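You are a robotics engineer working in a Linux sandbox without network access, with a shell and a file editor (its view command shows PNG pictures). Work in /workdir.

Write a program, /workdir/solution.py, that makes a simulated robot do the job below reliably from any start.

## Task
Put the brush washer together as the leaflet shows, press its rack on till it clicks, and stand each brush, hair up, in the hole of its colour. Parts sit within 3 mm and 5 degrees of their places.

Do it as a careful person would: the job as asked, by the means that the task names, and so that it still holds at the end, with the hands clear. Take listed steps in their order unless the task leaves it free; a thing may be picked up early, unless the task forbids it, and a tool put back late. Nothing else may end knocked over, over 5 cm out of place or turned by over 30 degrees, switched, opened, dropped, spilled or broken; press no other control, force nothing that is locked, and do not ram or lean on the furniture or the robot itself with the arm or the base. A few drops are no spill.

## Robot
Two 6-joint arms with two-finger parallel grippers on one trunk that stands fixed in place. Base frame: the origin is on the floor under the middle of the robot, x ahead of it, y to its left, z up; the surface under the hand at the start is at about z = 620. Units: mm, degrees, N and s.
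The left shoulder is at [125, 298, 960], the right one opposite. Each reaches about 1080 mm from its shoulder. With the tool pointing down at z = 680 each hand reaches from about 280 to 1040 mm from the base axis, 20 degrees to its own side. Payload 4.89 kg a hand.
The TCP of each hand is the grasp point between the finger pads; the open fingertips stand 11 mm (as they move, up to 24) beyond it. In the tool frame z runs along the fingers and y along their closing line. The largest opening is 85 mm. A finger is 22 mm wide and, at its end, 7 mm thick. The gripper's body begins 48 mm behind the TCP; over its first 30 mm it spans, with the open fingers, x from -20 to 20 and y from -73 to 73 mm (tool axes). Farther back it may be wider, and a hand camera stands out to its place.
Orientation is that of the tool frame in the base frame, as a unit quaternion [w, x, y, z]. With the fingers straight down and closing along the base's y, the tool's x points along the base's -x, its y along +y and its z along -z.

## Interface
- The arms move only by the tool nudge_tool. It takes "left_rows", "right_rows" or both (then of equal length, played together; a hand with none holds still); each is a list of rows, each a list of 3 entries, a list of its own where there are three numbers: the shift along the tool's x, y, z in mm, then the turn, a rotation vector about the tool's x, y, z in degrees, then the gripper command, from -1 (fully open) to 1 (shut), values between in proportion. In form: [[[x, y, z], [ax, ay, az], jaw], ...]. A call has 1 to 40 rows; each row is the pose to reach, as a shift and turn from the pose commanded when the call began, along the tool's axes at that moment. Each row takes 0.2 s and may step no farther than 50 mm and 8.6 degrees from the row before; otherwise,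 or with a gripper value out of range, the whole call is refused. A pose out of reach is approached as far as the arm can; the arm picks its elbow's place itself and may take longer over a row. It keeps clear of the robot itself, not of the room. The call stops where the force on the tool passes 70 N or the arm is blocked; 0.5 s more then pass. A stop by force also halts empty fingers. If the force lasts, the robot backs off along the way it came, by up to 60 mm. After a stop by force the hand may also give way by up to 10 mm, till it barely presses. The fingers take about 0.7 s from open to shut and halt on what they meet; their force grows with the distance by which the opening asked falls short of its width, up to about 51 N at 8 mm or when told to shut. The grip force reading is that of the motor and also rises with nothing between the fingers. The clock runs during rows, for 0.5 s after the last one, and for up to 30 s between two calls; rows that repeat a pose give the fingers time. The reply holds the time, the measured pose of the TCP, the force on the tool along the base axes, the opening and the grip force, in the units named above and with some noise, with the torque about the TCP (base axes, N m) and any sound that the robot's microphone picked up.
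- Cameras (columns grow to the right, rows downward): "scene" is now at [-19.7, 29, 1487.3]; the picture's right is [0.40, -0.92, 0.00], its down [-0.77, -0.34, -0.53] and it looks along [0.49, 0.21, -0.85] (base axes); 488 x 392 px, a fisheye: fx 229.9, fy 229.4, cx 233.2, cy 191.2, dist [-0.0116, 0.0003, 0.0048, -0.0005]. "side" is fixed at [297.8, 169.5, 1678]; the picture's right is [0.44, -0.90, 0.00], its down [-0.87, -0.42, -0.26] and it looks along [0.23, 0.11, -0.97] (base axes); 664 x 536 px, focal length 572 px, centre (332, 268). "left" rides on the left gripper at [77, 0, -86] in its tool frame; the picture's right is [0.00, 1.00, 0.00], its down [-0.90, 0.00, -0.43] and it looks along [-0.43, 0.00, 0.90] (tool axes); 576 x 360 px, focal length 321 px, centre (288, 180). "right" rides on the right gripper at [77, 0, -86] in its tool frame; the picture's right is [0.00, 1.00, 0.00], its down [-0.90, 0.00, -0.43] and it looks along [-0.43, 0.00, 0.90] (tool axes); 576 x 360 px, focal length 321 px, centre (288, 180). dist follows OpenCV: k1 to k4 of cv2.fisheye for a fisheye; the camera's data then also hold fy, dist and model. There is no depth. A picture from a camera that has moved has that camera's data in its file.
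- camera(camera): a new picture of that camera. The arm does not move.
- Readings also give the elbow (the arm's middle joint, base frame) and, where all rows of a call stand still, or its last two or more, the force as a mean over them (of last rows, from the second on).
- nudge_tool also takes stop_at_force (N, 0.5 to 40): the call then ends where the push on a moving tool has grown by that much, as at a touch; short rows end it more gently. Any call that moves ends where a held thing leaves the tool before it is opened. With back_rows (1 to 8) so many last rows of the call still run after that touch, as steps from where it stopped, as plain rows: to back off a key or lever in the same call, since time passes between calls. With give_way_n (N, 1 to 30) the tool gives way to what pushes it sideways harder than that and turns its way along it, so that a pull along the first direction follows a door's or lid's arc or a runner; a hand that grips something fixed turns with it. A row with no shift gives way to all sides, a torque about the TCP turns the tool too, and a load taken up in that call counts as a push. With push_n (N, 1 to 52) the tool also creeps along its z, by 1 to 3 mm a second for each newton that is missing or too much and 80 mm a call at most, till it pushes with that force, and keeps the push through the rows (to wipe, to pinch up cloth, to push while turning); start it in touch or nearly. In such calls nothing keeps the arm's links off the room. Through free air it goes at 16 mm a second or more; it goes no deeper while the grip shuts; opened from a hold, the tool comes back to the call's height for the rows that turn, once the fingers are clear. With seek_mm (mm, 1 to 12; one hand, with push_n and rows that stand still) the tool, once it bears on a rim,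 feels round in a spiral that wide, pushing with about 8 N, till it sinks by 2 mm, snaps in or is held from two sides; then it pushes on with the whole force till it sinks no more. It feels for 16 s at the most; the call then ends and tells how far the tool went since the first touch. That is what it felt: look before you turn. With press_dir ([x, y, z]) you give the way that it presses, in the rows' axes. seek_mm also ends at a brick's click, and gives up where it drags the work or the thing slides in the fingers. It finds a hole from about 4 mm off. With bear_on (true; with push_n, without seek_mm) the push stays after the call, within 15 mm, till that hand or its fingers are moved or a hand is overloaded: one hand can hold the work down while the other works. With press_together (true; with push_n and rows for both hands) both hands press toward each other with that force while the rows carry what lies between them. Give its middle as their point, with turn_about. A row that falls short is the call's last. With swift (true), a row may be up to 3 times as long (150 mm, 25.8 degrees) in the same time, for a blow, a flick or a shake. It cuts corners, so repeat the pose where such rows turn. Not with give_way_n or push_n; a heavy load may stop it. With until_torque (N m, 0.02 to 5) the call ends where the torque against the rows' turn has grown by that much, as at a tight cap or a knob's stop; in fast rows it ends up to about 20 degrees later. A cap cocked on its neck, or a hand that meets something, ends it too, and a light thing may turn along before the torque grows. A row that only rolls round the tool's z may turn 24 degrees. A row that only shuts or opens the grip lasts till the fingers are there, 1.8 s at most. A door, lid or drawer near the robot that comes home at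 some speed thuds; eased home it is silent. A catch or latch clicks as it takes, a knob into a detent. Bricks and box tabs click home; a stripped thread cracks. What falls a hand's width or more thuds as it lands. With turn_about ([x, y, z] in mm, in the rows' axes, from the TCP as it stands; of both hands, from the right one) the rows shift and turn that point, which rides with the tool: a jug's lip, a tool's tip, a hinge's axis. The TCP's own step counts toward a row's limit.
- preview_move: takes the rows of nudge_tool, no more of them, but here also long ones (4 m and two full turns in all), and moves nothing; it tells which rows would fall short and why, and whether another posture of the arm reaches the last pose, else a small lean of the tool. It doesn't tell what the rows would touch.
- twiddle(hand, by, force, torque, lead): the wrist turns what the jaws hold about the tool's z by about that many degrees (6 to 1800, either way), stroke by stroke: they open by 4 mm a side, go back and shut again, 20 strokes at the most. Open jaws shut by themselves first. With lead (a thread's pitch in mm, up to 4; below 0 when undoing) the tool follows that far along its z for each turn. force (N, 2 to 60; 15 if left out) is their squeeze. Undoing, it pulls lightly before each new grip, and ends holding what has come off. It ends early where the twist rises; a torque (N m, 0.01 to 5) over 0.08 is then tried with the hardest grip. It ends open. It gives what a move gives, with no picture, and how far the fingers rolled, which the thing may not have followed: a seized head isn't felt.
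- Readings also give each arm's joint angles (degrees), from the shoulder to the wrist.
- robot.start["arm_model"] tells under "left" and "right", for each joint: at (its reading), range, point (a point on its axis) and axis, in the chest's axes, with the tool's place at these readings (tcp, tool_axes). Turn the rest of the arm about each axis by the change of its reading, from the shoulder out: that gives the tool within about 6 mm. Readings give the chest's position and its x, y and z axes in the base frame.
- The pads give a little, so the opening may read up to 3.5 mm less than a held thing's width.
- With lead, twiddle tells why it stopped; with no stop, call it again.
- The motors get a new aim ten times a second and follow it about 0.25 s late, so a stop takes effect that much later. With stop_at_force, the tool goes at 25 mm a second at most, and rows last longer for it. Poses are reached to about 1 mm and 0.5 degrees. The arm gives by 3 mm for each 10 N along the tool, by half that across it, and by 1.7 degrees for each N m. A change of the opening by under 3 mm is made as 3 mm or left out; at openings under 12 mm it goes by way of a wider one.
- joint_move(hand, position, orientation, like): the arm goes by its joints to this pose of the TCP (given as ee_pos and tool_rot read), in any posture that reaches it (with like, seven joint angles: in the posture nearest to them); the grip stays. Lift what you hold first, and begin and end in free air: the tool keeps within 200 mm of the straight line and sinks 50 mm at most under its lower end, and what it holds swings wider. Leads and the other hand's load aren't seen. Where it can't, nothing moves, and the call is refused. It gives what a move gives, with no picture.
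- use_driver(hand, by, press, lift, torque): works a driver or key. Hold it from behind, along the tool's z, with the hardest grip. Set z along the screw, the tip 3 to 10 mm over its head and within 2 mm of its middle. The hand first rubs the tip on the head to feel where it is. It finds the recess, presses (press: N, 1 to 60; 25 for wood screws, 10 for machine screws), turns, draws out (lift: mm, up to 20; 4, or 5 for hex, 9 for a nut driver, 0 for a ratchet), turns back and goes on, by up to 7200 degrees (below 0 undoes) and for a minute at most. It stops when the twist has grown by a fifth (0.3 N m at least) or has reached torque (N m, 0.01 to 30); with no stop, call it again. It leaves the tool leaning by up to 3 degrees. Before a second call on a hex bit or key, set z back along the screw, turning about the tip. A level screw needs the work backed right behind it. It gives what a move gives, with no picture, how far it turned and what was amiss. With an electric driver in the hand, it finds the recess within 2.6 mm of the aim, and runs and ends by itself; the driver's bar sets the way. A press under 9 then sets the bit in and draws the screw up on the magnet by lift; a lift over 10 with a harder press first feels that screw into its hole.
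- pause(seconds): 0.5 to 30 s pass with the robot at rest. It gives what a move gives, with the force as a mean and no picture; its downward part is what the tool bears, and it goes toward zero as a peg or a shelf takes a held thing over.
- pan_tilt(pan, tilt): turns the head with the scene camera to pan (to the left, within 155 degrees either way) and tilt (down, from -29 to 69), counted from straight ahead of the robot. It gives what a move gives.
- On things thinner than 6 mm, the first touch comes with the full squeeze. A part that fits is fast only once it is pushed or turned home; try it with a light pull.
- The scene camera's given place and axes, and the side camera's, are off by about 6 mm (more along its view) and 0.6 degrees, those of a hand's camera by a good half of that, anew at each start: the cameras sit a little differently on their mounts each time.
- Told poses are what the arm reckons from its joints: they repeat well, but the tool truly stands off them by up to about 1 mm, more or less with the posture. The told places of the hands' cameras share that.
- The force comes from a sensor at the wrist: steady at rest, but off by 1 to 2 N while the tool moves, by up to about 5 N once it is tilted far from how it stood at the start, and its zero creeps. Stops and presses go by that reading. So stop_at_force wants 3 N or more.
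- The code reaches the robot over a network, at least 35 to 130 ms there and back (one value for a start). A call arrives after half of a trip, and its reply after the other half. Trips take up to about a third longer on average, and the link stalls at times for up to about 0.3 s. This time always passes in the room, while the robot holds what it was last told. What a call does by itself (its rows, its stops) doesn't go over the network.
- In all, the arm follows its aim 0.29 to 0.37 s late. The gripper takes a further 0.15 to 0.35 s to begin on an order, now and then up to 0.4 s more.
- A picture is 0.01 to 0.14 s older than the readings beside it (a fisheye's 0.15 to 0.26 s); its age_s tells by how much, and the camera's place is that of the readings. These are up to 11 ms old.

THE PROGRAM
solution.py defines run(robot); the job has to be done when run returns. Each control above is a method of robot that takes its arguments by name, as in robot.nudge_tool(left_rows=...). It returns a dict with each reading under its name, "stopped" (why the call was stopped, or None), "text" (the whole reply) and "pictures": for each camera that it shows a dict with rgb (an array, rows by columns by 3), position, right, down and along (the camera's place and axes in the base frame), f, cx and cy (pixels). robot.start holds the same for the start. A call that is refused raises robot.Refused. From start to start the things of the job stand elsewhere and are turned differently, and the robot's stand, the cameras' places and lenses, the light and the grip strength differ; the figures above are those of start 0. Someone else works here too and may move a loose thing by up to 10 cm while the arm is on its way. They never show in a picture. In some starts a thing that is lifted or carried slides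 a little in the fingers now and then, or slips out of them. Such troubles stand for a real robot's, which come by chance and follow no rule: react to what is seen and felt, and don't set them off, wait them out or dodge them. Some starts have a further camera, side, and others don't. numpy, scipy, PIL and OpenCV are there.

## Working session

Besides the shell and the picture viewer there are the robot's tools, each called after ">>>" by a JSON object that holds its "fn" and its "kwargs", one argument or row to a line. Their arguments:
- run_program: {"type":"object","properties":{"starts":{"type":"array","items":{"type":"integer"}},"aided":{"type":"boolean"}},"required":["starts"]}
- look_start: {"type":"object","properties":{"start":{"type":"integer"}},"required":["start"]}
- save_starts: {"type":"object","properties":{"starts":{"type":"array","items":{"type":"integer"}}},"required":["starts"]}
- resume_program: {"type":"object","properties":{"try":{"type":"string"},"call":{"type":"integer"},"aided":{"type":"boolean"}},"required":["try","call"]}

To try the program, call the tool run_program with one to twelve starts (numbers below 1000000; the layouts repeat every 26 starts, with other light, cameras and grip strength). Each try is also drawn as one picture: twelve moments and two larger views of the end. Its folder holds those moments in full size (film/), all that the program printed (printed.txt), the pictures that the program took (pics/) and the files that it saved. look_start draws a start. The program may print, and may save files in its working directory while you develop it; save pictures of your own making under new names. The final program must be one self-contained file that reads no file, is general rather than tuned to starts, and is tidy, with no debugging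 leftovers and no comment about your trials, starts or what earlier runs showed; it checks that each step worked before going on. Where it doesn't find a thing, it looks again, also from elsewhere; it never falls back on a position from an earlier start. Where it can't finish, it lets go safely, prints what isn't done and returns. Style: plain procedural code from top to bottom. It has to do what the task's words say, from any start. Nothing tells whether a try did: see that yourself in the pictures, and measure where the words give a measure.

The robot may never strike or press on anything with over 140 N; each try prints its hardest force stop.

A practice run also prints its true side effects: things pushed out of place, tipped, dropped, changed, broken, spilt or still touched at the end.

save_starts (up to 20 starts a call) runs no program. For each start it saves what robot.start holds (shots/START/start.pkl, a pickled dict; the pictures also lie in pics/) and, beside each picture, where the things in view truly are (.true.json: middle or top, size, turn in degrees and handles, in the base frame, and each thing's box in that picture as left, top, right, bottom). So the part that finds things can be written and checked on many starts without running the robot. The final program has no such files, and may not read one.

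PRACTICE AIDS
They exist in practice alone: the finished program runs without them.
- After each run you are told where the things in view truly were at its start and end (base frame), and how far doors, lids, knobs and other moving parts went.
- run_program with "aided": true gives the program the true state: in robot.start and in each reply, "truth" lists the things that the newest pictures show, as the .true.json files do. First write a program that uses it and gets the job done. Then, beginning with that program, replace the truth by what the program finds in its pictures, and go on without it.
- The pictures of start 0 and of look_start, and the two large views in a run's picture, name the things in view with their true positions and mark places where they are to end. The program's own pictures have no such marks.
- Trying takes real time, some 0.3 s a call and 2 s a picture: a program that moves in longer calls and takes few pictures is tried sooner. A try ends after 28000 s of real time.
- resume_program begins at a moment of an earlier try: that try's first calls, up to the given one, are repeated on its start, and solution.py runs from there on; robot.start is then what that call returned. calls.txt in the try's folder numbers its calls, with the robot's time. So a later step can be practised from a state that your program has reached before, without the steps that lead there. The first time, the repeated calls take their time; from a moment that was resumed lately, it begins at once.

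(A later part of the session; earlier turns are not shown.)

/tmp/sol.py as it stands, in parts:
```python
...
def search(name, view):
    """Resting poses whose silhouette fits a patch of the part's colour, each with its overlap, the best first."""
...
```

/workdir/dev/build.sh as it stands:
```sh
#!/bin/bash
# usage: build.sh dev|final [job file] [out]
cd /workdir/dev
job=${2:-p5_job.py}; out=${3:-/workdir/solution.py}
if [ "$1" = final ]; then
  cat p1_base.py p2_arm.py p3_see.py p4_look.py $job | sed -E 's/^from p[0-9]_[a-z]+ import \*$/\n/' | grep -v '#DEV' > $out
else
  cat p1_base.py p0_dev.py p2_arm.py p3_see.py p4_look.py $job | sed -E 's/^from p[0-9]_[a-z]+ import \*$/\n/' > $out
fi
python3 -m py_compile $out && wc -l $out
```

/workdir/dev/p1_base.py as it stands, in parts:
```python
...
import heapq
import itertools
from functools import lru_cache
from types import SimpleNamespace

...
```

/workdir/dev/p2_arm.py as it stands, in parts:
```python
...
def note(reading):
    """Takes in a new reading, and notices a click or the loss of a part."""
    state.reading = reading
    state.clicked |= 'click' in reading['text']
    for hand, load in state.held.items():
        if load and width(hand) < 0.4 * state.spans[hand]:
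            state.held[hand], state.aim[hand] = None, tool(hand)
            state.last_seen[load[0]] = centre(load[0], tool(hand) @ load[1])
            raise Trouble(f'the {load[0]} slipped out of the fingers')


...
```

```bash
cd /workdir; cat /tmp/plan.txt; grep -n "===== rack" runs/015_start3/log.txt; sed -n '/===== rack/,$p' runs/015_start3/log.txt | cut -c1-250
```

```text
4 homes 30 lim0 1s | lon r 1.5(0/0 w4 z29) | sho r 1.2(0/0 w4 z29) | scr r 8.8(45/45 w28 z47) | com r 3.1(0/0 w8 z6) | rac r>r 16.2 (30/59/52/37) @[ 125 -175   75] 21s | red r 6.1(44/45 w10 z87) | yel r 6.1(44/45 w10 z87) | gre r 6.1(44/45 w10 z87)
5 homes 30 lim0 1s | lon r 1.3(0/0 w4 z29) | sho r 1.2(0/0 w4 z29) | scr r 1.7(0/0 w28 z29) | com r 3.3(0/0 w8 z6) | rac r>r 17.7 (37/52/44/45) @[ 125 -375   75] 20s | red r 6.1(44/45 w10 z87) | yel r 6.1(44/45 w10 z87) | gre r 6.1(44/45 w10 z87)
6 homes 30 lim0 1s | lon r 1.5(0/0 w4 z29) | sho r 1.2(0/0 w4 z29) | scr r 5.3(22/22 w6 z58) | com r 3.2(0/0 w8 z6) | rac r>r 17.3 (30/59/52/37) @[ 125 -300   75] 17s | red r 6.1(44/45 w10 z87) | yel r 6.1(44/45 w10 z87) | gre r 6.1(44/45 w10 z87)
7 homes 10 lim107 1s | lon l 1.2(0/0 w4 z29) | sho l 1.2(0/0 w4 z29) | scr l 1.6(0/0 w28 z29) | com l 3.1(0/0 w8 z6) | rac r>r 16.0 (30/59/52/37) @[ 125 -375   75] 11s | red r 6.9(37/52 w10 z105) | yel r 6.3(37/52 w10 z103) | gre r 6.2(44/45 w10 z87)
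8 homes 30 lim0 1s | lon r 3.2(22/22 w4 z30) | sho r 1.7(14/14 w4 z29) | scrub plate NONE | com r 3.6(0/0 w8 z2) | rac r>r 17.0 (37/52/52/37) @[ 100 -400   75] 43s | red r 6.1(44/45 w10 z87) | yel r 6.1(44/45 w10 z87) | gre r 6.1(44/45 w10 z87)
9 homes 40 lim0 1s | lon r 1.3(0/0 w4 z29) | sho r 1.2(0/0 w4 z29) | scr r 1.6(0/0 w28 z29) | com r 3.1(0/0 w8 z6) | rac r>r 16.7 (37/52/52/37) @[ 125 -275   75] 18s | red r 6.1(44/45 w10 z87) | yel r 6.1(44/45 w10 z87) | gre r 6.1(44/45 w10 z87)
10 homes 00 lim107 1s | lon l 1.2(0/0 w4 z29) | sho l 1.3(0/0 w4 z29) | scr l 1.6(0/0 w28 z29) | com l 3.4(0/0 w8 z6) | rac l>l 16.5 (29/59/44/45) @[ 125 -300   75] 39s | red r 6.4(37/52 w10 z103) | yel r 6.2(37/52 w10 z103) | gre r 6.1(44/45 w10 z87)
11 homes 30 lim0 1s | lon r 1.3(0/0 w4 z29) | sho r 1.2(0/0 w4 z29) | scr r 2.8(14/14 w28 z39) | com r 3.1(0/0 w8 z6) | rac r>r 15.9 (30/59/52/37) @[ 125 -275   75] 26s | red r 6.1(44/45 w10 z87) | yel r 6.1(44/45 w10 z87) | gre r 6.1(44/45 w10 z87)
12 homes 30 lim0 1s | lon r 1.4(7/7 w4 z29) | sho r 1.2(0/0 w4 z29) | scr r 2.8(14/14 w28 z29) | com r 3.1(0/0 w8 z6) | rac r>r 16.7 (37/52/52/37) @[ 125 -325   75] 16s | red r 6.1(44/45 w10 z87) | yel r 6.1(44/45 w10 z87) | gre r 6.1(44/45 w10 z87)
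13 homes 10 lim107 1s | lon l 1.2(0/0 w4 z29) | sho l 1.2(0/0 w4 z29) | scr l 1.6(0/0 w28 z29) | com l 3.3(0/0 w8 z6) | rac r>l 16.7 (30/59/44/45) @[ 125 -350   75] 40s | red r 6.9(37/52 w10 z105) | yel r 6.3(37/52 w10 z103) | gre r 6.2(44/45 w10 z87)
14 homes 30 lim0 1s | lon r 3.2(22/22 w4 z30) | sho r 1.7(14/14 w4 z29) | scrub plate NONE | com r 4.1(0/0 w8 z6) | rac r>r 20.2 (29/59/59/30) @[ 125 -375   75] 28s | red r 6.1(44/45 w10 z87) | yel r 6.1(44/45 w10 z87) | gre r 6.1(44/45 w10 z87)
15 homes 00 lim107 1s | lon l 1.2(0/0 w4 z29) | sho l 1.2(0/0 w4 z29) | scr l 1.7(0/0 w28 z29) | com l 3.2(0/0 w8 z6) | rac r>r 23.5 (37/52/52/37) @[ -25 -400   75] 7s | red r 6.4(37/52 w10 z103) | yel r 6.2(37/52 w10 z103) | gre r 6.1(44/45 w10 z87)
16 homes 20 lim107 1s | lon l 1.7(7/7 w4 z29) | sho l 2.1(7/7 w4 z29) | scr l 2.6(7/7 w28 z29) | com l 4.4(7/7 w8 z9) | rac l>l 17.9 (37/52/37/52) @[  75 -400   75] 21s | red l 6.2(44/45 w10 z102) | yel l 6.3(44/45 w10 z102) | gre l 6.1(37/52 w10 z103)
17 homes 20 lim107 1s | lon l 1.7(7/7 w4 z29) | sho l 2.1(7/7 w4 z29) | scr l 2.5(7/7 w28 z29) | comb NONE | rac l>l 17.3 (37/52/44/45) @[ 125 -225   75] 18s | red l 5.9(37/52 w10 z103) | yel l 5.9(37/52 w10 z103) | gre l 6.1(37/52 w10 z103)
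18 homes 00 lim107 1s | lon l 1.2(0/0 w4 z29) | sho l 1.2(0/0 w4 z29) | scr l 1.6(0/0 w28 z29) | com l 3.3(0/0 w8 z6) | rac l>l 18.8 (37/52/44/45) @[ 125 -200   75] 26s | red r 6.4(37/52 w10 z103) | yel r 6.2(37/52 w10 z103) | gre r 6.1(44/45 w10 z87)
19 homes 20 lim107 1s | lon l 1.7(7/7 w4 z29) | sho l 2.1(7/7 w4 z29) | scr l 4.9(7/7 w6 z58) | comb NONE | rac l>l 17.5 (29/59/44/45) @[ 125 -225   75] 24s | red l 5.9(37/52 w10 z103) | yel l 5.9(37/52 w10 z103) | gre l 5.9(37/52 w10 z103)
20 homes 30 lim0 1s | lon r 1.5(0/0 w4 z29) | sho r 1.2(0/0 w4 z29) | scr r 3.8(30/30 w28 z31) | com r 5.8(30/30 w8 z6) | rac r>r 16.6 (37/52/52/37) @[ 125 -275   75] 12s | red r 6.1(44/45 w10 z87) | yel r 6.1(44/45 w10 z87) | gre r 6.1(44/45 w10 z87)
21 homes 30 lim0 1s | lon r 1.5(0/0 w4 z29) | sho r 1.2(0/0 w4 z29) | scr r 6.1(29/29 w6 z58) | com r 3.6(0/0 w8 z6) | rac r>r 17.3 (37/52/52/37) @[ -25 -400   75] 16s | red r 6.1(44/45 w10 z87) | yel r 6.1(44/45 w10 z87) | gre r 6.1(44/45 w10 z87)
22 homes 00 lim107 1s | lon l 1.2(0/0 w4 z29) | sho l 1.2(0/0 w4 z29) | scr l 1.8(0/0 w28 z29) | com l 3.0(7/7 w8 z-2) | rac r>r 17.4 (30/59/52/37) @[ 125 -325   75] 19s | red r 6.4(37/52 w10 z103) | yel r 6.2(37/52 w10 z103) | gre r 6.1(44/45 w10 z87)
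23 homes 10 lim107 1s | lon l 1.2(0/0 w4 z29) | sho l 1.2(0/0 w4 z29) | scr l 1.6(0/0 w28 z29) | com l 3.1(0/0 w8 z6) | rac r>l 16.5 (29/59/44/45) @[ 125 -325   75] 26s | red r 6.9(37/52 w10 z105) | yel r 6.3(37/52 w10 z103) | gre r 6.2(44/45 w10 z87)
24 homes 30 lim0 1s | lon r 1.4(7/7 w4 z29) | sho r 1.2(0/0 w4 z29) | scr r 5.3(22/22 w6 z58) | com r 3.3(0/0 w8 z6) | rac r>r 16.2 (29/59/44/45) @[ 125 -275   75] 17s | red r 6.1(44/45 w10 z87) | yel r 6.1(44/45 w10 z87) | gre r 6.1(44/45 w10 z87)
25 homes 30 lim0 1s | lon r 1.3(0/0 w4 z29) | sho r 1.2(0/0 w4 z29) | scr r 3.1(14/14 w28 z39) | comb NONE | rac r>r 17.6 (37/52/44/45) @[ 125 -225   75] 16s | red r 6.1(44/45 w10 z87) | yel r 6.1(44/45 w10 z87) | gre r 6.1(44/45 w10 z87)
314: 412.7 c202 ===== rack
 412.7 c202 ===== rack
 418.4 c203 nudge left 22 {} off 0.40 0.30 [0.1 0.1 0.6] 85.00 [  0. -32. 140. 108.  90.   0.] 
 426.3 c204 nudge right 36 {} off 1.60 0.30 [ 0.4 -0.2 -0.2] 16.80 [-17.  20. 134. 157. 101.  73.] 
 427.4 c205 look right rack 240
 427.4 c206 snap right cpu 23.23
 427.4 c206   fit 77 rack 1 share 0.69 w 78 x [-1.37 -2.55  2.2  -5.5  -0.36 -0.06] at [ 498.51 -521.52  644.98    8.38  123.13  123.14]
 427.4 c206   fit 78 rack 1 share 0.86 w 59 x [-1.35 -2.47  2.14 -5.51 -0.31 -0.03] at [ 506.99 -460.19  644.93   -8.66 -123.29  123.25]
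 427.4 c206   fit 79 rack 1 share 0.86 w 59 x [ 1.35  2.47  2.14  5.51  0.31 -0.03] at [ 506.99 -460.19  644.93   89.86   -6.31   -6.06]
 427.4 c206   fit 80 rack 1 share 0.68 w 78 x [ 1.37  2.55  2.21  5.5   0.35 -0.06] at [ 498.51 -521.53  644.98  -89.84    6.11   -6.29]
 435.6 c207 nudge right 36 {} off 1.20 0.40 [-0.1 -0.5 -0.7] 16.80 [-22.  24. 118. 131.  94. 158.] 
 436.7 c208 look right rack 240
 436.7 c209 snap right cpu 23.55
 436.7 c209   fit 81 rack 2 share 0.79 w 120 x [ 0.09  0.43 -0.07  0.04  0.1  -0.04] at [ 498.34 -521.93  644.93    8.31  123.12  123.02]
 436.7 c209   fit 82 rack 2 share 0.92 w 101 x [ 0.09  0.45 -0.08  0.03  0.1  -0.03] at [ 506.9  -460.55  644.89   -8.78 -123.23  123.3 ]
 436.7 c209   fit 83 rack 2 share 0.92 w 101 x [-0.09 -0.45 -0.09 -0.03 -0.1  -0.03] at [ 506.9  -460.55  644.89   89.81   -6.4    -6.06]
 436.7 c209   fit 84 rack 2 share 0.79 w 120 x [-0.09 -0.43 -0.07 -0.05 -0.1  -0.04] at [ 498.34 -521.93  644.93  -89.89    6.07   -6.4 ]
 436.7 c209 pick rack right 18.53 [21.41  5.98 31.   86.48 29.36 29.36] 80
 453.3 c210 nudge right 3 {} off 0.90 0.20 [-0.4 -0.5 -0.6] 80.50 [-22.  24. 118. 131.  94. 158.] 
 462.0 c211 nudge right 40 {} off 1.10 0.30 [-0.8 -1.   0.6] 80.50 [-22.  36. 108. 117.  97.  52.] 
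 467.5 c212 nudge right 24 {} off 0.50 0.40 [-1.  -1.3  0.3] 80.50 [-22.  43. 103. 110.  98. -11.] 
 468.6 c214 snap right cpu 38.08
 468.6 c214   fit 85 rack 1 share 1.00 w 31 x [ 1.39 -0.48  0.22  0.1  -0.11  0.09] at [ 497.08 -521.27  645.2     8.34  123.32  123.02]
 469.6 c215 nudge right 1 {} off 0.60 0.30 [-0.8 -1.8  0.6] 80.50 [-21.  43. 103. 110.  99. -11.] 
 472.3 c216 nudge right 10 {'stop_at_force': 6} off 0.80 0.30 [-0.7 -1.1  0.4] 80.50 [-22.  46. 108. 117.  99. -12.] 
 473.8 c217 nudge right 4 {'stop_at_force': 5} off 0.30 0.50 [-0.5 -1.   0.4] 80.50 [-22.  46. 108. 117.  98. -12.] 
 476.1 c218 nudge right 3 {} off 0.30 0.40 [-0.5 -1.2  0.2] 62.00 [-22.  46. 108. 117.  98. -12.] 
 479.0 c219 nudge right 11 {'stop_at_force': 30} off 0.60 0.30 [-0.5 -1.4 -1. ] 62.00 [-22.  40. 109. 112.  98. -12.] 
 479.0 c220 snap right cpu 38.20
 479.0 c220   fit 86 rack 1 share 1.00 w 21 x [-0.07  0.38 -0.27 -0.05  0.02  0.16] at [ 496.82 -520.94  695.38    8.76  122.71  123.18]
 479.0 c220 hold rack [-0.07  0.38 -0.27 -0.05  0.02  0.16]
 479.0 c220 stand rack 12.52 [ -48.15 -384.5    75.    110.4    29.58 -110.4 ]
 494.5 c221 nudge right 35 {} off 0.50 0.20 [-1.8 -1.8 -0.2] 62.00 [ -34.   39.  102.   95.   79. -127.] 
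 498.0 c222 nudge right 14 {} off 0.50 0.30 [-1.2 -1.1  0.3] 62.00 [ -37.   44.  100.   95.   72. -166.] 
 499.0 c224 snap right cpu 45.91
 499.0 c224   fit 87 rack 1 share 1.00 w 21 x [-0.17  0.03 -0.03  0.04  0.95  0.03] at [ 537.69 -483.62  742.72  110.45   27.91 -109.88]
 499.0 c224 hold rack [-0.17  0.03 -0.03  0.04  0.95  0.03]
 500.1 c225 nudge right 1 {} off 0.60 0.20 [-1.6 -1.   0.9] 62.00 [ -38.   45.  100.   94.   72. -166.] 
 502.2 c226 nudge right 7 {'stop_at_force': 5} off 0.30 0.20 [-1.7 -1.5  0.5] 62.00 [ -38.   49.   99.   97.   72. -166.] 
 504.7 c227 nudge right 25 {'stop_at_force': 4} off 13.10 0.30 [-2.3 -0.7  2.1] 62.00 [ -38.   49.   99.   98.   72. -166.] stopped in row 10 (right hand): the force on the tool changed by as much as was asked; the commanded pose now lies on the row'
 504.7 c227 stood [-1.08  0.48 -0.22  0.12 -0.07  0.21]
 505.6 c228 nudge right 1 {} off 0.00 0.00 [-1.8 -0.9  1.7] 62.00 [ -38.   49.   99.   98.   72. -166.] 
 507.3 c229 nudge right 3 {} off 0.00 0.00 [-2.  -0.6  1.5] 71.50 [ -38.   49.   99.   98.   72. -166.] 
 509.4 c230 nudge right 7 {} off 0.10 0.00 [-1.7 -0.9  1. ] 71.50 [ -39.   48.   93.   90.   73. -167.] 
 514.6 c231 nudge right 22 {} off 1.00 0.40 [-0.5 -0.1  0.1] 71.50 [ -34.   14.  121.  126.   82. -140.] 
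 515.6 c232 look right rack 240
 515.6 c233 snap right cpu 46.17
 515.6 c233   fit 88 rack 1 share 1.00 w 67 x [ 0.8   0.35 -0.31 -0.03  0.2  -0.25] at [ 539.08 -485.7   703.32  110.76   29.   -110.82]
 515.6 c233   fit 89 rack 1 share 1.00 w 52 x [ 0.82  0.34 -0.28 -0.02  0.21 -0.27] at [ 485.04 -516.11  703.39  -23.01   87.87   22.99]
 515.6 c233   fit 90 rack 1 share 1.00 w 52 x [-0.82 -0.34 -0.28  0.02 -0.21 -0.26] at [ 485.04 -516.11  703.39 -110.83  -29.02 -110.79]
 515.6 c233   fit 91 rack 1 share 1.00 w 67 x [-0.8  -0.35 -0.32  0.03 -0.2  -0.25] at [ 539.09 -485.7   703.32   22.99  -87.82   23.02]
 524.7 c234 nudge right 40 {} off 0.60 0.30 [ 0.3  0.2 -0.6] 71.50 [-33.   5. 141. 156.  83. -33.] 
 525.7 c235 look right rack 240
 525.7 c236 snap right cpu 46.47
 525.7 c236   fit 92 rack 2 share 0.89 w 128 x [-0.18 -0.52 -0.1  -0.01  0.04 -0.17] at [ 538.85 -485.31  703.25  110.9    28.88 -110.91]
 525.7 c236   fit 93 rack 2 share 0.94 w 94 x [-0.27 -0.48 -0.15  0.01  0.08 -0.19] at [ 484.8  -515.49  703.17  -22.85   87.83   22.87]
 525.7 c236   fit 94 rack 2 share 0.94 w 94 x [ 0.27  0.48 -0.15 -0.01 -0.08 -0.19] at [ 484.81 -515.48  703.17 -110.87  -28.84 -110.95]
 525.7 c236   fit 95 rack 2 share 0.89 w 128 x [ 0.18  0.52 -0.1   0.01 -0.04 -0.17] at [ 538.85 -485.3   703.24   22.89  -87.87   22.87]
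 525.7 c236 pick rack right 10.19 [  9.2    0.    63.8  166.3    0.    68.88] 52
 530.0 c237 nudge right 3 {} off 0.40 0.20 [ 0.8  0.4 -0.1] 52.50 [-33.   5. 141. 156.  83. -33.] 
 535.9 c238 nudge right 26 {} off 0.70 0.20 [0. 0. 1.] 52.50 [-64.  39. 153. 189.  45. -95.] 
 537.0 c240 snap right cpu 49.02
 537.0 c240   fit 96 rack 1 share 0.76 w 56 x [-0.12  0.32  0.04  0.   -0.15 -0.01] at [ 538.68 -485.6   703.27  110.89   29.02 -111.02]
 538.0 c241 nudge right 1 {} off 0.50 0.30 [0.  0.1 1.2] 52.50 [-64.  39. 153. 189.  45. -95.] 
 540.7 c242 nudge right 10 {'stop_at_force': 6} off 0.80 0.20 [0.1 0.2 0.7] 52.50 [-58.  49. 149. 201.  45. -86.] 
 542.4 c243 nudge right 5 {'stop_at_force': 5} off 0.70 0.30 [-0.3 -0.2  0.7] 52.50 [-58.  50. 149. 202.  45. -86.] 
 544.3 c244 nudge right 3 {} off 0.60 0.20 [-0.2  0.8  0.9] 34.00 [-58.  50. 149. 202.  45. -86.] 
 547.2 c245 nudge right 11 {'stop_at_force': 30} off 0.30 0.10 [ 0.6  0.7 -1.3] 34.00 [-58.  37. 151. 191.  45. -85.] 
 547.2 c246 snap right cpu 49.15
 547.2 c246   fit 97 rack 1 share 0.68 w 38 x [-0.33  0.49  0.05  0.19 -0.59 -0.1 ] at [ 538.61 -484.84  754.04  111.51   29.26 -110.52]
 547.2 c246   fit 98 rack 1 share 0.59 w 36 x [-6.79  0.47 -4.46  0.07  1.96 -0.11] at [ 540.09 -483.98  758.94  108.73   28.71 -112.73]
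 547.2 c246   fit 99 rack 1 share 0.71 w 39 x [ 9.67  0.41  0.93 -0.17  1.46  0.22] at [ 529.9  -489.99  760.4   124.83   33.17  -98.7 ]
 547.2 c246   fit 100 rack 1 share 0.68 w 38 x [ -0.31   0.52   0.07   0.22 -15.62  -0.13] at [ 538.6  -484.85  754.04  111.55   29.2  -110.51]
 547.2 c246   fit 101 rack 1 share 0.56 w 38 x [12.13  0.21 -1.53 -0.19 -2.28  0.25] at [ 517.79 -497.27  778.48  142.02   37.55  -78.62]
 547.2 c246   fit 102 rack 1 share 0.56 w 33 x [-11.6    0.21  -3.25  -0.04 -22.57   0.21] at [ 544.24 -482.07  755.35  102.85   27.43 -117.52]
 547.2 c246   fit 103 rack 1 share 0.68 w 38 x [-8.66  0.57 -8.57  0.25 -0.7  -0.08] at [ 538.54 -484.91  754.14  111.66   29.2  -110.45]
 547.2 c246   fit 104 rack 1 share 0.59 w 40 x [ 4.78  0.06 -5.55 -0.15 -2.69  0.1 ] at [ 527.9  -491.35  760.74  128.78   34.18  -94.41]
 547.2 c246   fit 105 rack 1 share 0.66 w 40 x [ -1.32   0.17  -1.39  -0.07 -12.29   0.13] at [ 541.02 -483.72  740.34  107.99   28.76 -113.56]
 547.2 c246   fit 106 rack 1 share 0.65 w 41 x [ 4.57  0.01 -1.13  0.09 10.18  0.15] at [ 527.6  -491.76  760.08  130.88   34.34  -92.2 ]
 547.2 c246   fit 107 rack 1 share 0.57 w 40 x [ -0.82   0.25  -4.41  -0.05 -25.82   0.11] at [ 541.24 -483.5   741.39  106.38   28.32 -114.77]
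 547.2 c246   fit 108 rack 1 share 0.50 w 46 x [ 0.72  0.41  2.2   0.09  0.17 -0.15] at [ 539.25 -484.31  726.93  110.64   29.17 -111.15]
 547.2 c246   fit 109 rack 1 share 0.47 w 47 x [ 5.09 -0.23  0.59 -0.44  0.55  0.25] at [ 532.09 -489.01  740.82  125.65   33.78  -97.85]
 547.2 c246   fit 110 rack 1 share 0.52 w 45 x [  2.81   0.36  -3.82  -0.02 -12.69  -0.05] at [ 539.14 -484.38  727.89  108.36   28.73 -113.07]
 547.2 c246   fit 111 rack 1 share 0.50 w 42 x [ 1.24  0.42 -6.65 -0.    4.54  0.11] at [ 523.41 -493.54  759.71  136.02   35.8   -86.14]
 547.2 c246   fit 112 rack 1 share 0.39 w 48 x [  5.57   0.16  -0.66  -0.12 -17.73   0.52] at [ 541.3  -483.36  713.07   97.5    26.27 -121.55]
 547.2 c246 hold rack [-0.33  0.49  0.05  0.19 -0.59 -0.1 ]
 557.6 c247 nudge right 40 {} off 2.20 0.30 [-0.6 -0.2 -1.4] 34.00 [  1.  18.  83.  87.  92. -80.] 
 561.6 c248 nudge right 17 {} off 1.10 0.30 [ 1.  -0.2 -1.1] 34.00 [ 28.  57.  68. 100. 129. -52.] 
 566.4 c249 nudge left 20 {} off 0.60 0.30 [-0.5 -0.5 -0.1] 85.00 [ 34. -32. 135. 136.  92.   3.] 
 567.5 c250 look left rack 690
 567.5 c251 snap left cpu 50.88
 568.7 c253 snap right cpu 50.96
 568.7 c254 snap left cpu 51.03
 568.7 c254   fit 113 basin 2 share 0.86 w 143 x [-0.11  0.39 -0.05 -0.18 -0.01  0.  ] at [587.68 -99.89 627.74   0.    -0.26  -0.25]
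 568.7 c254   fit 114 rack 2 share 0.76 w 68 x [-0.43  0.08  0.21 -0.03  0.04  0.07] at [ 670.56 -100.91  682.2     0.5    -0.32  -90.3 ]
 568.7 c254   fit 115 rack 2 share 0.76 w 68 x [-0.46  0.12  0.23 -0.03  0.06  0.08] at [ 670.54 -100.92  682.16    0.5    -0.35  -90.3 ]
 568.7 c254   fit 116 rack 2 share 0.59 w 65 x [ 7.91  0.45 -0.47  0.46  4.94 -0.24] at [670.09 -95.18 691.15   8.52   7.52 -89.42]
 568.7 c254   fit 117 rack 2 share 0.77 w 68 x [ -0.5    0.12   0.27  -0.03 -14.89   0.08] at [ 670.53 -100.98  682.1     0.45   -0.38  -90.3 ]
 568.7 c254   fit 118 rack 2 share 0.49 w 58 x [14.9   0.11 -4.6   0.52 -3.21 -0.13] at [670.37 -74.55 711.83  26.75  25.47 -86.8 ]
 568.7 c254   fit 119 rack 2 share 0.38 w 72 x [ 3.17 -0.59  6.65  0.06 -7.13 -0.02] at [ 671.01 -133.61  681.83  -17.51  -18.16  -88.96]
 568.7 c254   fit 120 rack 2 share 0.77 w 68 x [ 8.    0.11 -8.16 -0.04  0.1   0.07] at [ 670.53 -100.97  682.07    0.46   -0.36  -90.3 ]
 568.7 c254   fit 121 rack 2 share 0.50 w 59 x [10.53 -0.45  2.35  0.59 -2.96 -0.4 ] at [670.97 -90.14 682.38  14.7   13.7  -88.63]
 568.7 c254   fit 122 rack 2 share 0.78 w 68 x [  9.87   0.11  -5.68  -0.02 -14.86   0.08] at [ 670.55 -101.    682.06    0.43   -0.4   -90.3 ]
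 568.7 c254   fit 123 rack 2 share 0.42 w 53 x [ 3.7  -1.55  5.14  0.22  1.34  0.06] at [672.48 -77.89 681.81  23.23  21.95 -87.89]
 568.7 c254   fit 124 rack 2 share 0.44 w 69 x [ -1.94  -0.23   5.3   -0.04 -12.23   0.48] at [ 671.1  -120.89  666.18  -13.37  -14.33  -89.95]
 568.7 c254   fit 125 rack 2 share 0.50 w 68 x [  5.57   0.13 -11.01   0.04  11.86  -0.03] at [ 670.48 -115.41  670.42   -8.84   -9.54  -89.87]
 568.7 c254   fit 126 rack 2 share 0.48 w 64 x [12.75 -1.43  0.64  0.52 -1.5  -0.06] at [672.46 -91.97 672.46  13.74  12.39 -89.02]
 568.7 c254   fit 127 rack 2 share 0.46 w 66 x [ 8.86  0.27 -7.6   0.08 -2.64 -0.08] at [ 670.33 -114.67  669.91   -9.24   -9.94  -89.78]
 568.7 c254   fit 128 rack 2 share 0.46 w 55 x [14.21 -0.02 -2.36 -0.18  2.28  0.11] at [670.85 -81.47 681.94  22.38  21.36 -88.39]
 568.7 c254   fit 129 rack 2 share 0.45 w 70 x [ 2.75 -0.22  0.61  0.01  5.26 -0.24] at [ 670.47 -144.25  666.93  -27.37  -27.64  -87.04]
 568.7 c254 hold rack [-0.17  0.06  0.21 -0.03  0.04  0.07]
 568.7 c254 offset [ 0.32 -0.47 47.11  0.27  0.11 -0.05]
 570.9 c255 nudge right 1 {} off 1.10 0.40 [ 0.3 -0.5 -0.5] 34.00 [ 28.  57.  68.  99. 128. -52.] 
 573.0 c256 nudge right 7 {'stop_at_force': 6} off 0.40 0.30 [ 0.4  0.4 -1.1] 34.00 [ 28.  60.  68. 102. 128. -52.] 
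 574.0 c258 snap right cpu 52.16
 574.0 c259 snap left cpu 52.24
 574.0 c259   fit 130 basin 2 share 0.87 w 132 x [ 0.3   0.45 -0.41 -0.08 -0.13 -0.02] at [ 587.99 -100.01  627.68   -0.08   -0.39   -0.27]
 574.0 c259   fit 131 rack 2 share 0.74 w 57 x [-0.31  0.07  0.1   0.02  0.06  0.07] at [ 671.08 -100.58  648.48    0.11    0.03  -90.29]
 574.0 c259   fit 132 rack 2 share 0.74 w 57 x [-0.34  0.1   0.12  0.06  0.07  0.1 ] at [ 671.09 -100.58  648.45    0.13   -0.01  -90.29]
 574.0 c259   fit 133 rack 2 share 0.65 w 59 x [ 2.06  0.3  -0.85  0.39 11.99 -0.06] at [670.94 -98.14 651.4    2.62   2.33 -89.9 ]
 574.0 c259   fit 134 rack 2 share 0.74 w 57 x [ -0.35   0.09   0.16   0.07 -14.84   0.09] at [ 671.1  -100.7   648.4     0.06   -0.08  -90.29]
 574.0 c259   fit 135 rack 2 share 0.48 w 52 x [ 8.32  0.85 -1.34 -0.45  0.11  0.04] at [670.42 -74.63 668.62  23.53  23.63 -88.46]
 574.0 c259   fit 136 rack 2 share 0.38 w 62 x [ 1.93 -0.52  6.44  0.01 -3.06  0.04] at [ 671.38 -136.74  648.61  -21.1   -20.94  -88.45]
 574.0 c259   fit 137 rack 2 share 0.75 w 58 x [ 8.13  0.11 -8.28  0.05  0.12  0.09] at [ 671.1  -100.65  648.37    0.09   -0.04  -90.29]
 574.0 c259   fit 138 rack 2 share 0.52 w 60 x [11.04 -0.35 -1.25  0.07 14.3  -0.09] at [ 671.31 -109.72  646.      0.64    0.7   -90.16]
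 574.0 c259   fit 139 rack 2 share 0.75 w 57 x [ 10.02   0.1   -5.76   0.06 -14.83   0.1 ] at [ 671.12 -100.73  648.33    0.05   -0.09  -90.3 ]
 574.0 c259   fit 140 rack 2 share 0.43 w 54 x [ 4.71 -0.92  9.17  0.23  7.14 -0.05] at [672.09 -87.66 642.27  18.18  17.93 -88.75]
 574.0 c259   fit 141 rack 2 share 0.53 w 59 x [  0.83  -0.54  -2.3   -0.24 -20.57   0.96] at [ 672.06 -106.06  639.18   -7.14   -7.48  -90.98]
 574.0 c259   fit 142 rack 2 share 0.48 w 62 x [ 6.43 -0.72  0.56  0.68  7.23 -0.37] at [ 671.94 -116.79  628.55   -5.42   -5.69  -89.38]
 574.0 c259   fit 143 rack 2 share 0.46 w 59 x [ 8.83 -0.24  3.05 -0.23  2.35  0.02] at [671.17 -96.13 632.43  10.    10.12 -90.07]
 574.0 c259   fit 144 rack 2 share 0.47 w 60 x [ 6.78 -0.1  -6.63  0.03 -0.53  0.16] at [ 671.22 -116.87  634.1   -11.23  -11.28  -89.83]
 574.0 c259   fit 145 rack 2 share 0.40 w 51 x [14.43 -0.2  -0.88 -0.48  4.41  0.11] at [671.29 -85.07 645.87  20.18  20.25 -89.12]
 574.0 c259   fit 146 rack 2 share 0.43 w 59 x [-1.3  -0.27  3.57 -0.05  3.71  0.25] at [ 671.13 -141.08  627.33  -26.39  -26.26  -87.62]
 574.0 c259 hold rack [-0.04 -0.03  0.04  0.02  0.06  0.07]
 574.0 c259 offset [-0.09 -0.28 13.44 -0.35  0.16 -0.02]
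 576.7 c260 nudge right 4 {'stop_at_force': 4} off 0.80 0.20 [ 0.9  0.1 -0.6] 34.00 [ 28.  61.  68. 103. 129. -52.] 
 576.7 c260 offset [-0.89  0.07 10.43  0.16  0.16  0.01]
 579.6 c261 nudge right 11 {'stop_at_force': 4} off 0.70 0.20 [ 0.4 -0.2 -1.4] 34.00 [ 28.  62.  68. 103. 129. -52.] 
 579.6 c261 down [-0.24 -0.21  3.49  0.06 -0.15  0.06]
 581.2 c262 nudge right 11 {'stop_at_force': 6} off 7.20 0.10 [ 0.1 -0.5  1.7] 34.00 [ 28.  62.  67. 103. 129. -52.] stopped in row 6 (right hand): the force on the tool changed by as much as was asked; the commanded pose now lies on the row's line, 
 581.2 c262 seated [-0.77  0.05  2.8   0.02 -0.05 -0.05]
 582.1 c263 nudge right 1 {} off 0.00 0.00 [-0.3 -0.6  1.3] 34.00 [ 28.  62.  67. 103. 129. -52.] 
 583.8 c264 nudge right 3 {} off 0.80 0.00 [ 0.5 -0.2  0.1] 43.20 [ 28.  62.  68. 103. 129. -52.] 
 585.9 c265 nudge right 7 {} off 0.20 0.20 [ 0.8 -0.1 -0.5] 43.20 [ 31.  61.  62.  95. 128. -49.] 
 587.0 c267 snap right cpu 53.28
 587.0 c268 snap left cpu 53.35
 587.0 c268   fit 147 basin 2 share 0.88 w 153 x [ 0.18  0.48 -0.19 -0.01  0.09 -0.02] at [588.03 -99.99 627.72  -0.09  -0.31  -0.28]
 587.0 c268   fit 148 rack 2 share 0.78 w 80 x [-0.19 -0.06  2.2   0.14  0.49 -0.14] at [ 671.56 -100.38  637.49    0.75   -0.1   -90.41]
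 587.0 c268 result [-0.51 -0.15  2.14  0.23  0.5  -0.13]
 592.1 c269 nudge left 20 {} off 0.30 0.20 [0.  0.  0.7] 85.00 [  0. -32. 140. 108.  90.  -0.] 
 594.0 c270 nudge right 3 {} off 0.30 0.10 [ 0.9  0.  -0.5] 0.00 [ 31.  61.  62.  95. 128. -49.] 
 602.8 c271 nudge right 40 {} off 0.60 0.20 [ 0.2  0.1 -0.5] 0.00 [ 19.  44.  84. 136.  92.  16.] 
 605.0 c272 nudge right 8 {} off 0.70 0.30 [-0.9 -0.4 -0.1] 0.00 [ 16.  44.  90. 134.  90.  16.] 
 609.0 c273 nudge right 18 {'stop_at_force': 5} off 6.80 0.30 [-0.2 -0.5  0.7] 0.00 [ 16.  47.  90. 137.  90.  16.] stopped in row 17 (right hand): the force on the tool changed by as much as was asked; the commanded pose now lies on the row's line, 
 609.0 c273 touch [ 0.14 -0.35 -1.82  0.03  0.08 -0.28]
 611.7 c274 nudge right 10 {'push_n': 15, 'press_dir': [0.003999980000100001, 0.0019999900000500005, 0.9999900000500002]} off 0.70 0.00 [-2.4 -1.8 14.9] 0.00 [ 16.  47.  90. 137.  90.  16.] 
 611.7 c274 pressed [-0.36  0.06 -1.62  0.03  0.08 -0.28]
 614.4 c275 nudge right 10 {'push_n': 30, 'press_dir': [0.003999980000100001, 0.0019999900000500005, 0.9999900000500002]} off 1.00 0.10 [-8.7 -3.9 29.3] 0.00 [ 16.  47.  90. 137.  90.  16.] heard: snap
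 614.4 c275 pressed [-0.25  0.16 -0.62  0.03  0.19 -0.28]
 617.1 c276 nudge right 10 {'push_n': 42, 'press_dir': [0.0019999960000080005, 0.0019999960000080005, 0.9999960000080003]} off 0.30 0.00 [-12.1  -5.3  42.5] 0.00 [ 16.  47.  90. 137.  90.  16.] 
 617.1 c276 pressed [-0.55  0.26 -0.62  0.03  0.19 -0.28]
 619.8 c277 nudge right 10 {'push_n': 52, 'press_dir': [0.0019999960000080005, 0.0019999960000080005, 0.9999960000080003]} off 0.20 0.10 [-12.7  -6.5  53.1] 0.00 [ 16.  47.  90. 137.  90.  16.] 
 619.8 c277 pressed [-0.75  0.36 -0.62  0.03  0.08 -0.28]
 621.6 c278 nudge right 6 {} off 24.40 0.20 [-0.1 -0.4  0.3] 0.00 [ 16.  46.  91. 137.  90.  17.] 
```

View /workdir/runs/015_start3/film.png

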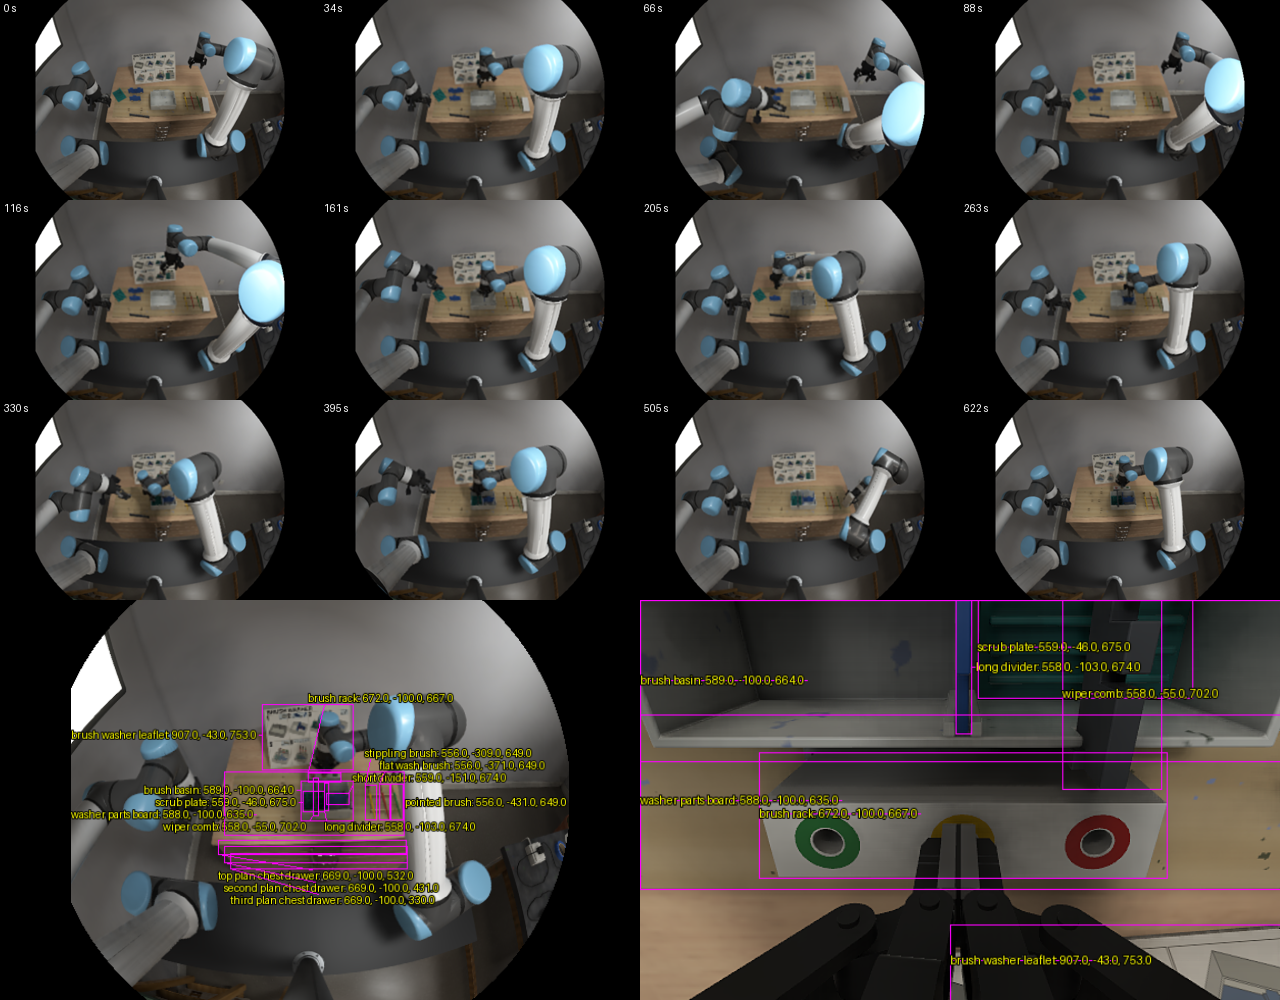

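```bash
cd /workdir && python3 - <<'E'
p='dev/p2_arm.py'; s=open(p).read()
s=s.replace("state.clicked |= 'click' in reading['text']","state.clicked |= bool(re.search('heard:.*(click|snap)', reading['text']))")
open(p,'w').write(s)
p='dev/p1_base.py'; s=open(p).read()
s=s.replace("import itertools\n","import itertools\nimport re\n")
open(p,'w').write(s)
E
dev/build.sh dev
```

```text
1574 /workdir/solution.py
```

>>> {"fn": "run_program", "kwargs": {
  "starts": [0,1,7,16]
}}

```text
start 0: the program ran to its end; ended at 170 s after 54 calls; force stops 0; side effects: none; picture: runs/016_start0/film.png
truly, at the start (base frame, mm): long divider middle [718.0, 440.0, 672.0], turned 180.0 degrees; short divider middle [633.0, 440.0, 672.0], turned -90.0 degrees; scrub plate middle [646.0, 608.0, 670.0], turned -171.0 degrees; wiper comb middle [497.0, 377.0, 644.0], turned 179.0 degrees; flat wash brush middle [605.0, -71.0, 649.0], turned -90.0 degrees; stippling brush middle [605.0, -9.0, 649.0], turned -90.0 degrees; pointed brush middle [605.0, -131.0, 649.0], turned -90.0 degrees; brush rack middle [808.0, -92.0, 646.0], turned 12.0 degrees; brush basin middle [638.0, 200.0, 664.0], turned -90.0 degrees; washer parts board middle [638.0, 200.0, 635.0], turned -90.0 degrees
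truly, at the end (base frame, mm): long divider middle [734.0, 420.0, 644.0], turned 180.0 degrees; short divider middle [633.0, 440.0, 672.0], turned -90.0 degrees; scrub plate middle [646.0, 608.0, 670.0], turned -171.0 degrees; wiper comb middle [497.0, 377.0, 644.0], turned 179.0 degrees; flat wash brush middle [605.0, -71.0, 649.0], turned -90.0 degrees; stippling brush middle [605.0, -9.0, 649.0], turned -90.0 degrees; pointed brush middle [605.0, -131.0, 649.0], turned -90.0 degrees; brush rack middle [808.0, -92.0, 646.0], turned 12.0 degrees; brush washer leaflet middle [925.0, 284.0, 753.0], turned -93.0 degrees; brush basin middle [638.0, 200.0, 664.0], turned -90.0 degrees; washer parts board middle [638.0, 200.0, 635.0], turned -90.0 degrees; top plan chest drawer middle [720.0, 200.0, 532.0], slid to 0.0 (shut 0.0, open 613.0); second plan chest drawer middle [720.0, 200.0, 431.0], slid to 0.0 (shut 0.0, open 613.0)
truly, parts that move: top plan chest drawer slides from 0 (shut) to 613 (open) mm: 0 at the start, 0 to 0 on the way, 0 at the end; second plan chest drawer slides from 0 (shut) to 613 (open) mm: 0 at the start, 0 to 0 on the way, 0 at the end; third plan chest drawer slides from 0 (shut) to 613 (open) mm: 0 at the start, 0 to 0 on the way, 0 at the end
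Not done: the long divider slipped out of the fingers

start 1: the program ran to its end; ended at 331 s after 114 calls; force stops 0; side effects: none; picture: runs/016_start1/film.png
truly, at the start (base frame, mm): long divider middle [718.0, 240.0, 672.0], turned 180.0 degrees; short divider middle [633.0, 240.0, 672.0], turned -90.0 degrees; scrub plate middle [663.0, 375.0, 670.0], turned -90.0 degrees; wiper comb middle [481.0, 226.0, 644.0], turned -27.0 degrees; flat wash brush middle [605.0, -271.0, 649.0], turned -90.0 degrees; stippling brush middle [605.0, -209.0, 649.0], turned -90.0 degrees; pointed brush middle [605.0, -331.0, 649.0], turned -90.0 degrees; brush rack middle [825.0, -344.0, 644.0], turned 46.0 degrees; brush washer leaflet middle [939.0, 49.0, 753.0], turned -89.0 degrees; brush basin middle [638.0, 0.0, 664.0], turned -90.0 degrees; washer parts board middle [638.0, 0.0, 635.0], turned -90.0 degrees
truly, at the end (base frame, mm): long divider middle [607.0, -3.0, 674.0], turned -90.0 degrees; short divider middle [637.0, 243.0, 672.0], turned -90.0 degrees; scrub plate middle [663.0, 375.0, 670.0], turned -90.0 degrees; wiper comb middle [481.0, 226.0, 644.0], turned -27.0 degrees; flat wash brush middle [605.0, -271.0, 649.0], turned -90.0 degrees; stippling brush middle [605.0, -209.0, 649.0], turned -90.0 degrees; pointed brush middle [605.0, -331.0, 649.0], turned -90.0 degrees; brush rack middle [825.0, -344.0, 644.0], turned 46.0 degrees; brush basin middle [638.0, 0.0, 664.0], turned -90.0 degrees; washer parts board middle [638.0, 0.0, 635.0], turned -90.0 degrees; brush washer leaflet middle [939.0, 49.0, 753.0], turned -89.0 degrees; top plan chest drawer middle [719.0, 0.0, 532.0], slid to 0.0 (shut 0.0, open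 613.0)
truly, parts that move: top plan chest drawer slides from 0 (shut) to 613 (open) mm: 0 at the start, 0 to 0 on the way, 0 at the end; second plan chest drawer slides from 0 (shut) to 613 (open) mm: 0 at the start, 0 to 0 on the way, 0 at the end; third plan chest drawer slides from 0 (shut) to 613 (open) mm: 0 at the start, 0 to 0 on the way, 0 at the end
Not done: the short divider slipped out of the fingers

start 7: the program ran to its end; ended at 554 s after 217 calls; force stops 0; side effects: none; picture: runs/016_start7/film.png
truly, at the start (base frame, mm): long divider middle [818.0, 340.0, 672.0], turned 180.0 degrees; short divider middle [733.0, 340.0, 672.0], turned -90.0 degrees; scrub plate middle [798.0, 518.0, 670.0], turned 6.0 degrees; wiper comb middle [618.0, 326.0, 644.0], turned -120.0 degrees; flat wash brush middle [705.0, -171.0, 649.0], turned -90.0 degrees; stippling brush middle [705.0, -109.0, 649.0], turned -90.0 degrees; pointed brush middle [705.0, -231.0, 649.0], turned -90.0 degrees; brush rack middle [940.0, -212.0, 643.0], turned 141.0 degrees; brush basin middle [738.0, 100.0, 664.0], turned -90.0 degrees; washer parts board middle [738.0, 100.0, 635.0], turned -90.0 degrees
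truly, at the end (base frame, mm): long divider middle [708.0, 97.0, 674.0], turned -90.0 degrees; short divider middle [708.0, 48.0, 674.0], turned -90.0 degrees; scrub plate middle [708.0, 153.0, 675.0], turned -90.0 degrees; wiper comb middle [707.0, 144.0, 702.0], turned -90.0 degrees; flat wash brush middle [705.0, -171.0, 649.0], turned -90.0 degrees; stippling brush middle [705.0, -109.0, 649.0], turned -90.0 degrees; pointed brush middle [705.0, -231.0, 649.0], turned -90.0 degrees; brush rack middle [950.0, -213.0, 642.0], turned 129.0 degrees; brush washer leaflet middle [1046.0, 128.0, 753.0], turned -91.0 degrees; brush basin middle [738.0, 100.0, 664.0], turned -90.0 degrees; washer parts board middle [738.0, 100.0, 635.0], turned -90.0 degrees; top plan chest drawer middle [819.0, 100.0, 532.0], slid to 0.0 (shut 0.0, open 613.0)
truly, parts that move: top plan chest drawer slides from 0 (shut) to 613 (open) mm: 0 at the start, 0 to 0 on the way, 0 at the end; second plan chest drawer slides from 0 (shut) to 613 (open) mm: 0 at the start, 0 to 0 on the way, 0 at the end; third plan chest drawer slides from 0 (shut) to 613 (open) mm: 0 at the start, 0 to 0 on the way, 0 at the end
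Not done: the right arm was stopped on its way: stopped in row 8 (right hand): the held thing left the tool; the commanded pose is now the measured one

start 16: the program ran to its end; ended at 648 s after 234 calls; force stops 0; side effects: none; picture: runs/016_start16/film.png
truly, at the start (base frame, mm): long divider middle [301.0, 714.0, 672.0], turned -135.0 degrees; short divider middle [241.0, 653.0, 672.0], turned -45.0 degrees; scrub plate middle [167.0, 770.0, 670.0], turned -45.0 degrees; wiper comb middle [78.0, 785.0, 640.0], turned 132.0 degrees; flat wash brush middle [583.0, 273.0, 649.0], turned -45.0 degrees; stippling brush middle [540.0, 317.0, 649.0], turned -45.0 degrees; pointed brush middle [626.0, 231.0, 649.0], turned -45.0 degrees; brush rack middle [755.0, 254.0, 646.0], turned 22.0 degrees
truly, at the end (base frame, mm): long divider middle [395.0, 465.0, 674.0], turned -45.0 degrees; short divider middle [430.0, 430.0, 674.0], turned 135.0 degrees; scrub plate middle [356.0, 504.0, 675.0], turned -45.0 degrees; wiper comb middle [363.0, 498.0, 702.0], turned 135.0 degrees; flat wash brush middle [583.0, 273.0, 649.0], turned -45.0 degrees; stippling brush middle [540.0, 317.0, 649.0], turned -45.0 degrees; pointed brush middle [626.0, 231.0, 649.0], turned -45.0 degrees; brush rack middle [757.0, 255.0, 646.0], turned 23.0 degrees; dryer switch middle [565.0, -733.0, 798.0], slid to 0.0 (shut 0.0, open 12.0); brush basin middle [415.0, 487.0, 664.0], turned -45.0 degrees; washer parts board middle [415.0, 488.0, 635.0], turned -45.0 degrees; brush washer leaflet middle [661.0, 688.0, 753.0], turned -51.0 degrees; top plan chest drawer middle [472.0, 545.0, 532.0], slid to 0.0 (shut 0.0, open 613.0); hair dryer middle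 [548.0, -773.0, 778.0], turned -135.0 degrees
truly, parts that move: top plan chest drawer slides from 0 (shut) to 613 (open) mm: 0 at the start, 0 to 0 on the way, 0 at the end; second plan chest drawer slides from 0 (shut) to 613 (open) mm: 0 at the start, 0 to 0 on the way, 0 at the end; third plan chest drawer slides from 0 (shut) to 613 (open) mm: 0 at the start, 0 to 0 on the way, 0 at the end; dryer switch slides from 0 (shut) to 12 (open) mm: 0 at the start, 0 to 0 on the way, 0 at the end
Not done: the rack could not be lifted: stopped in row 10 (left hand): the held thing left the tool; the commanded pose is now the measured one
```

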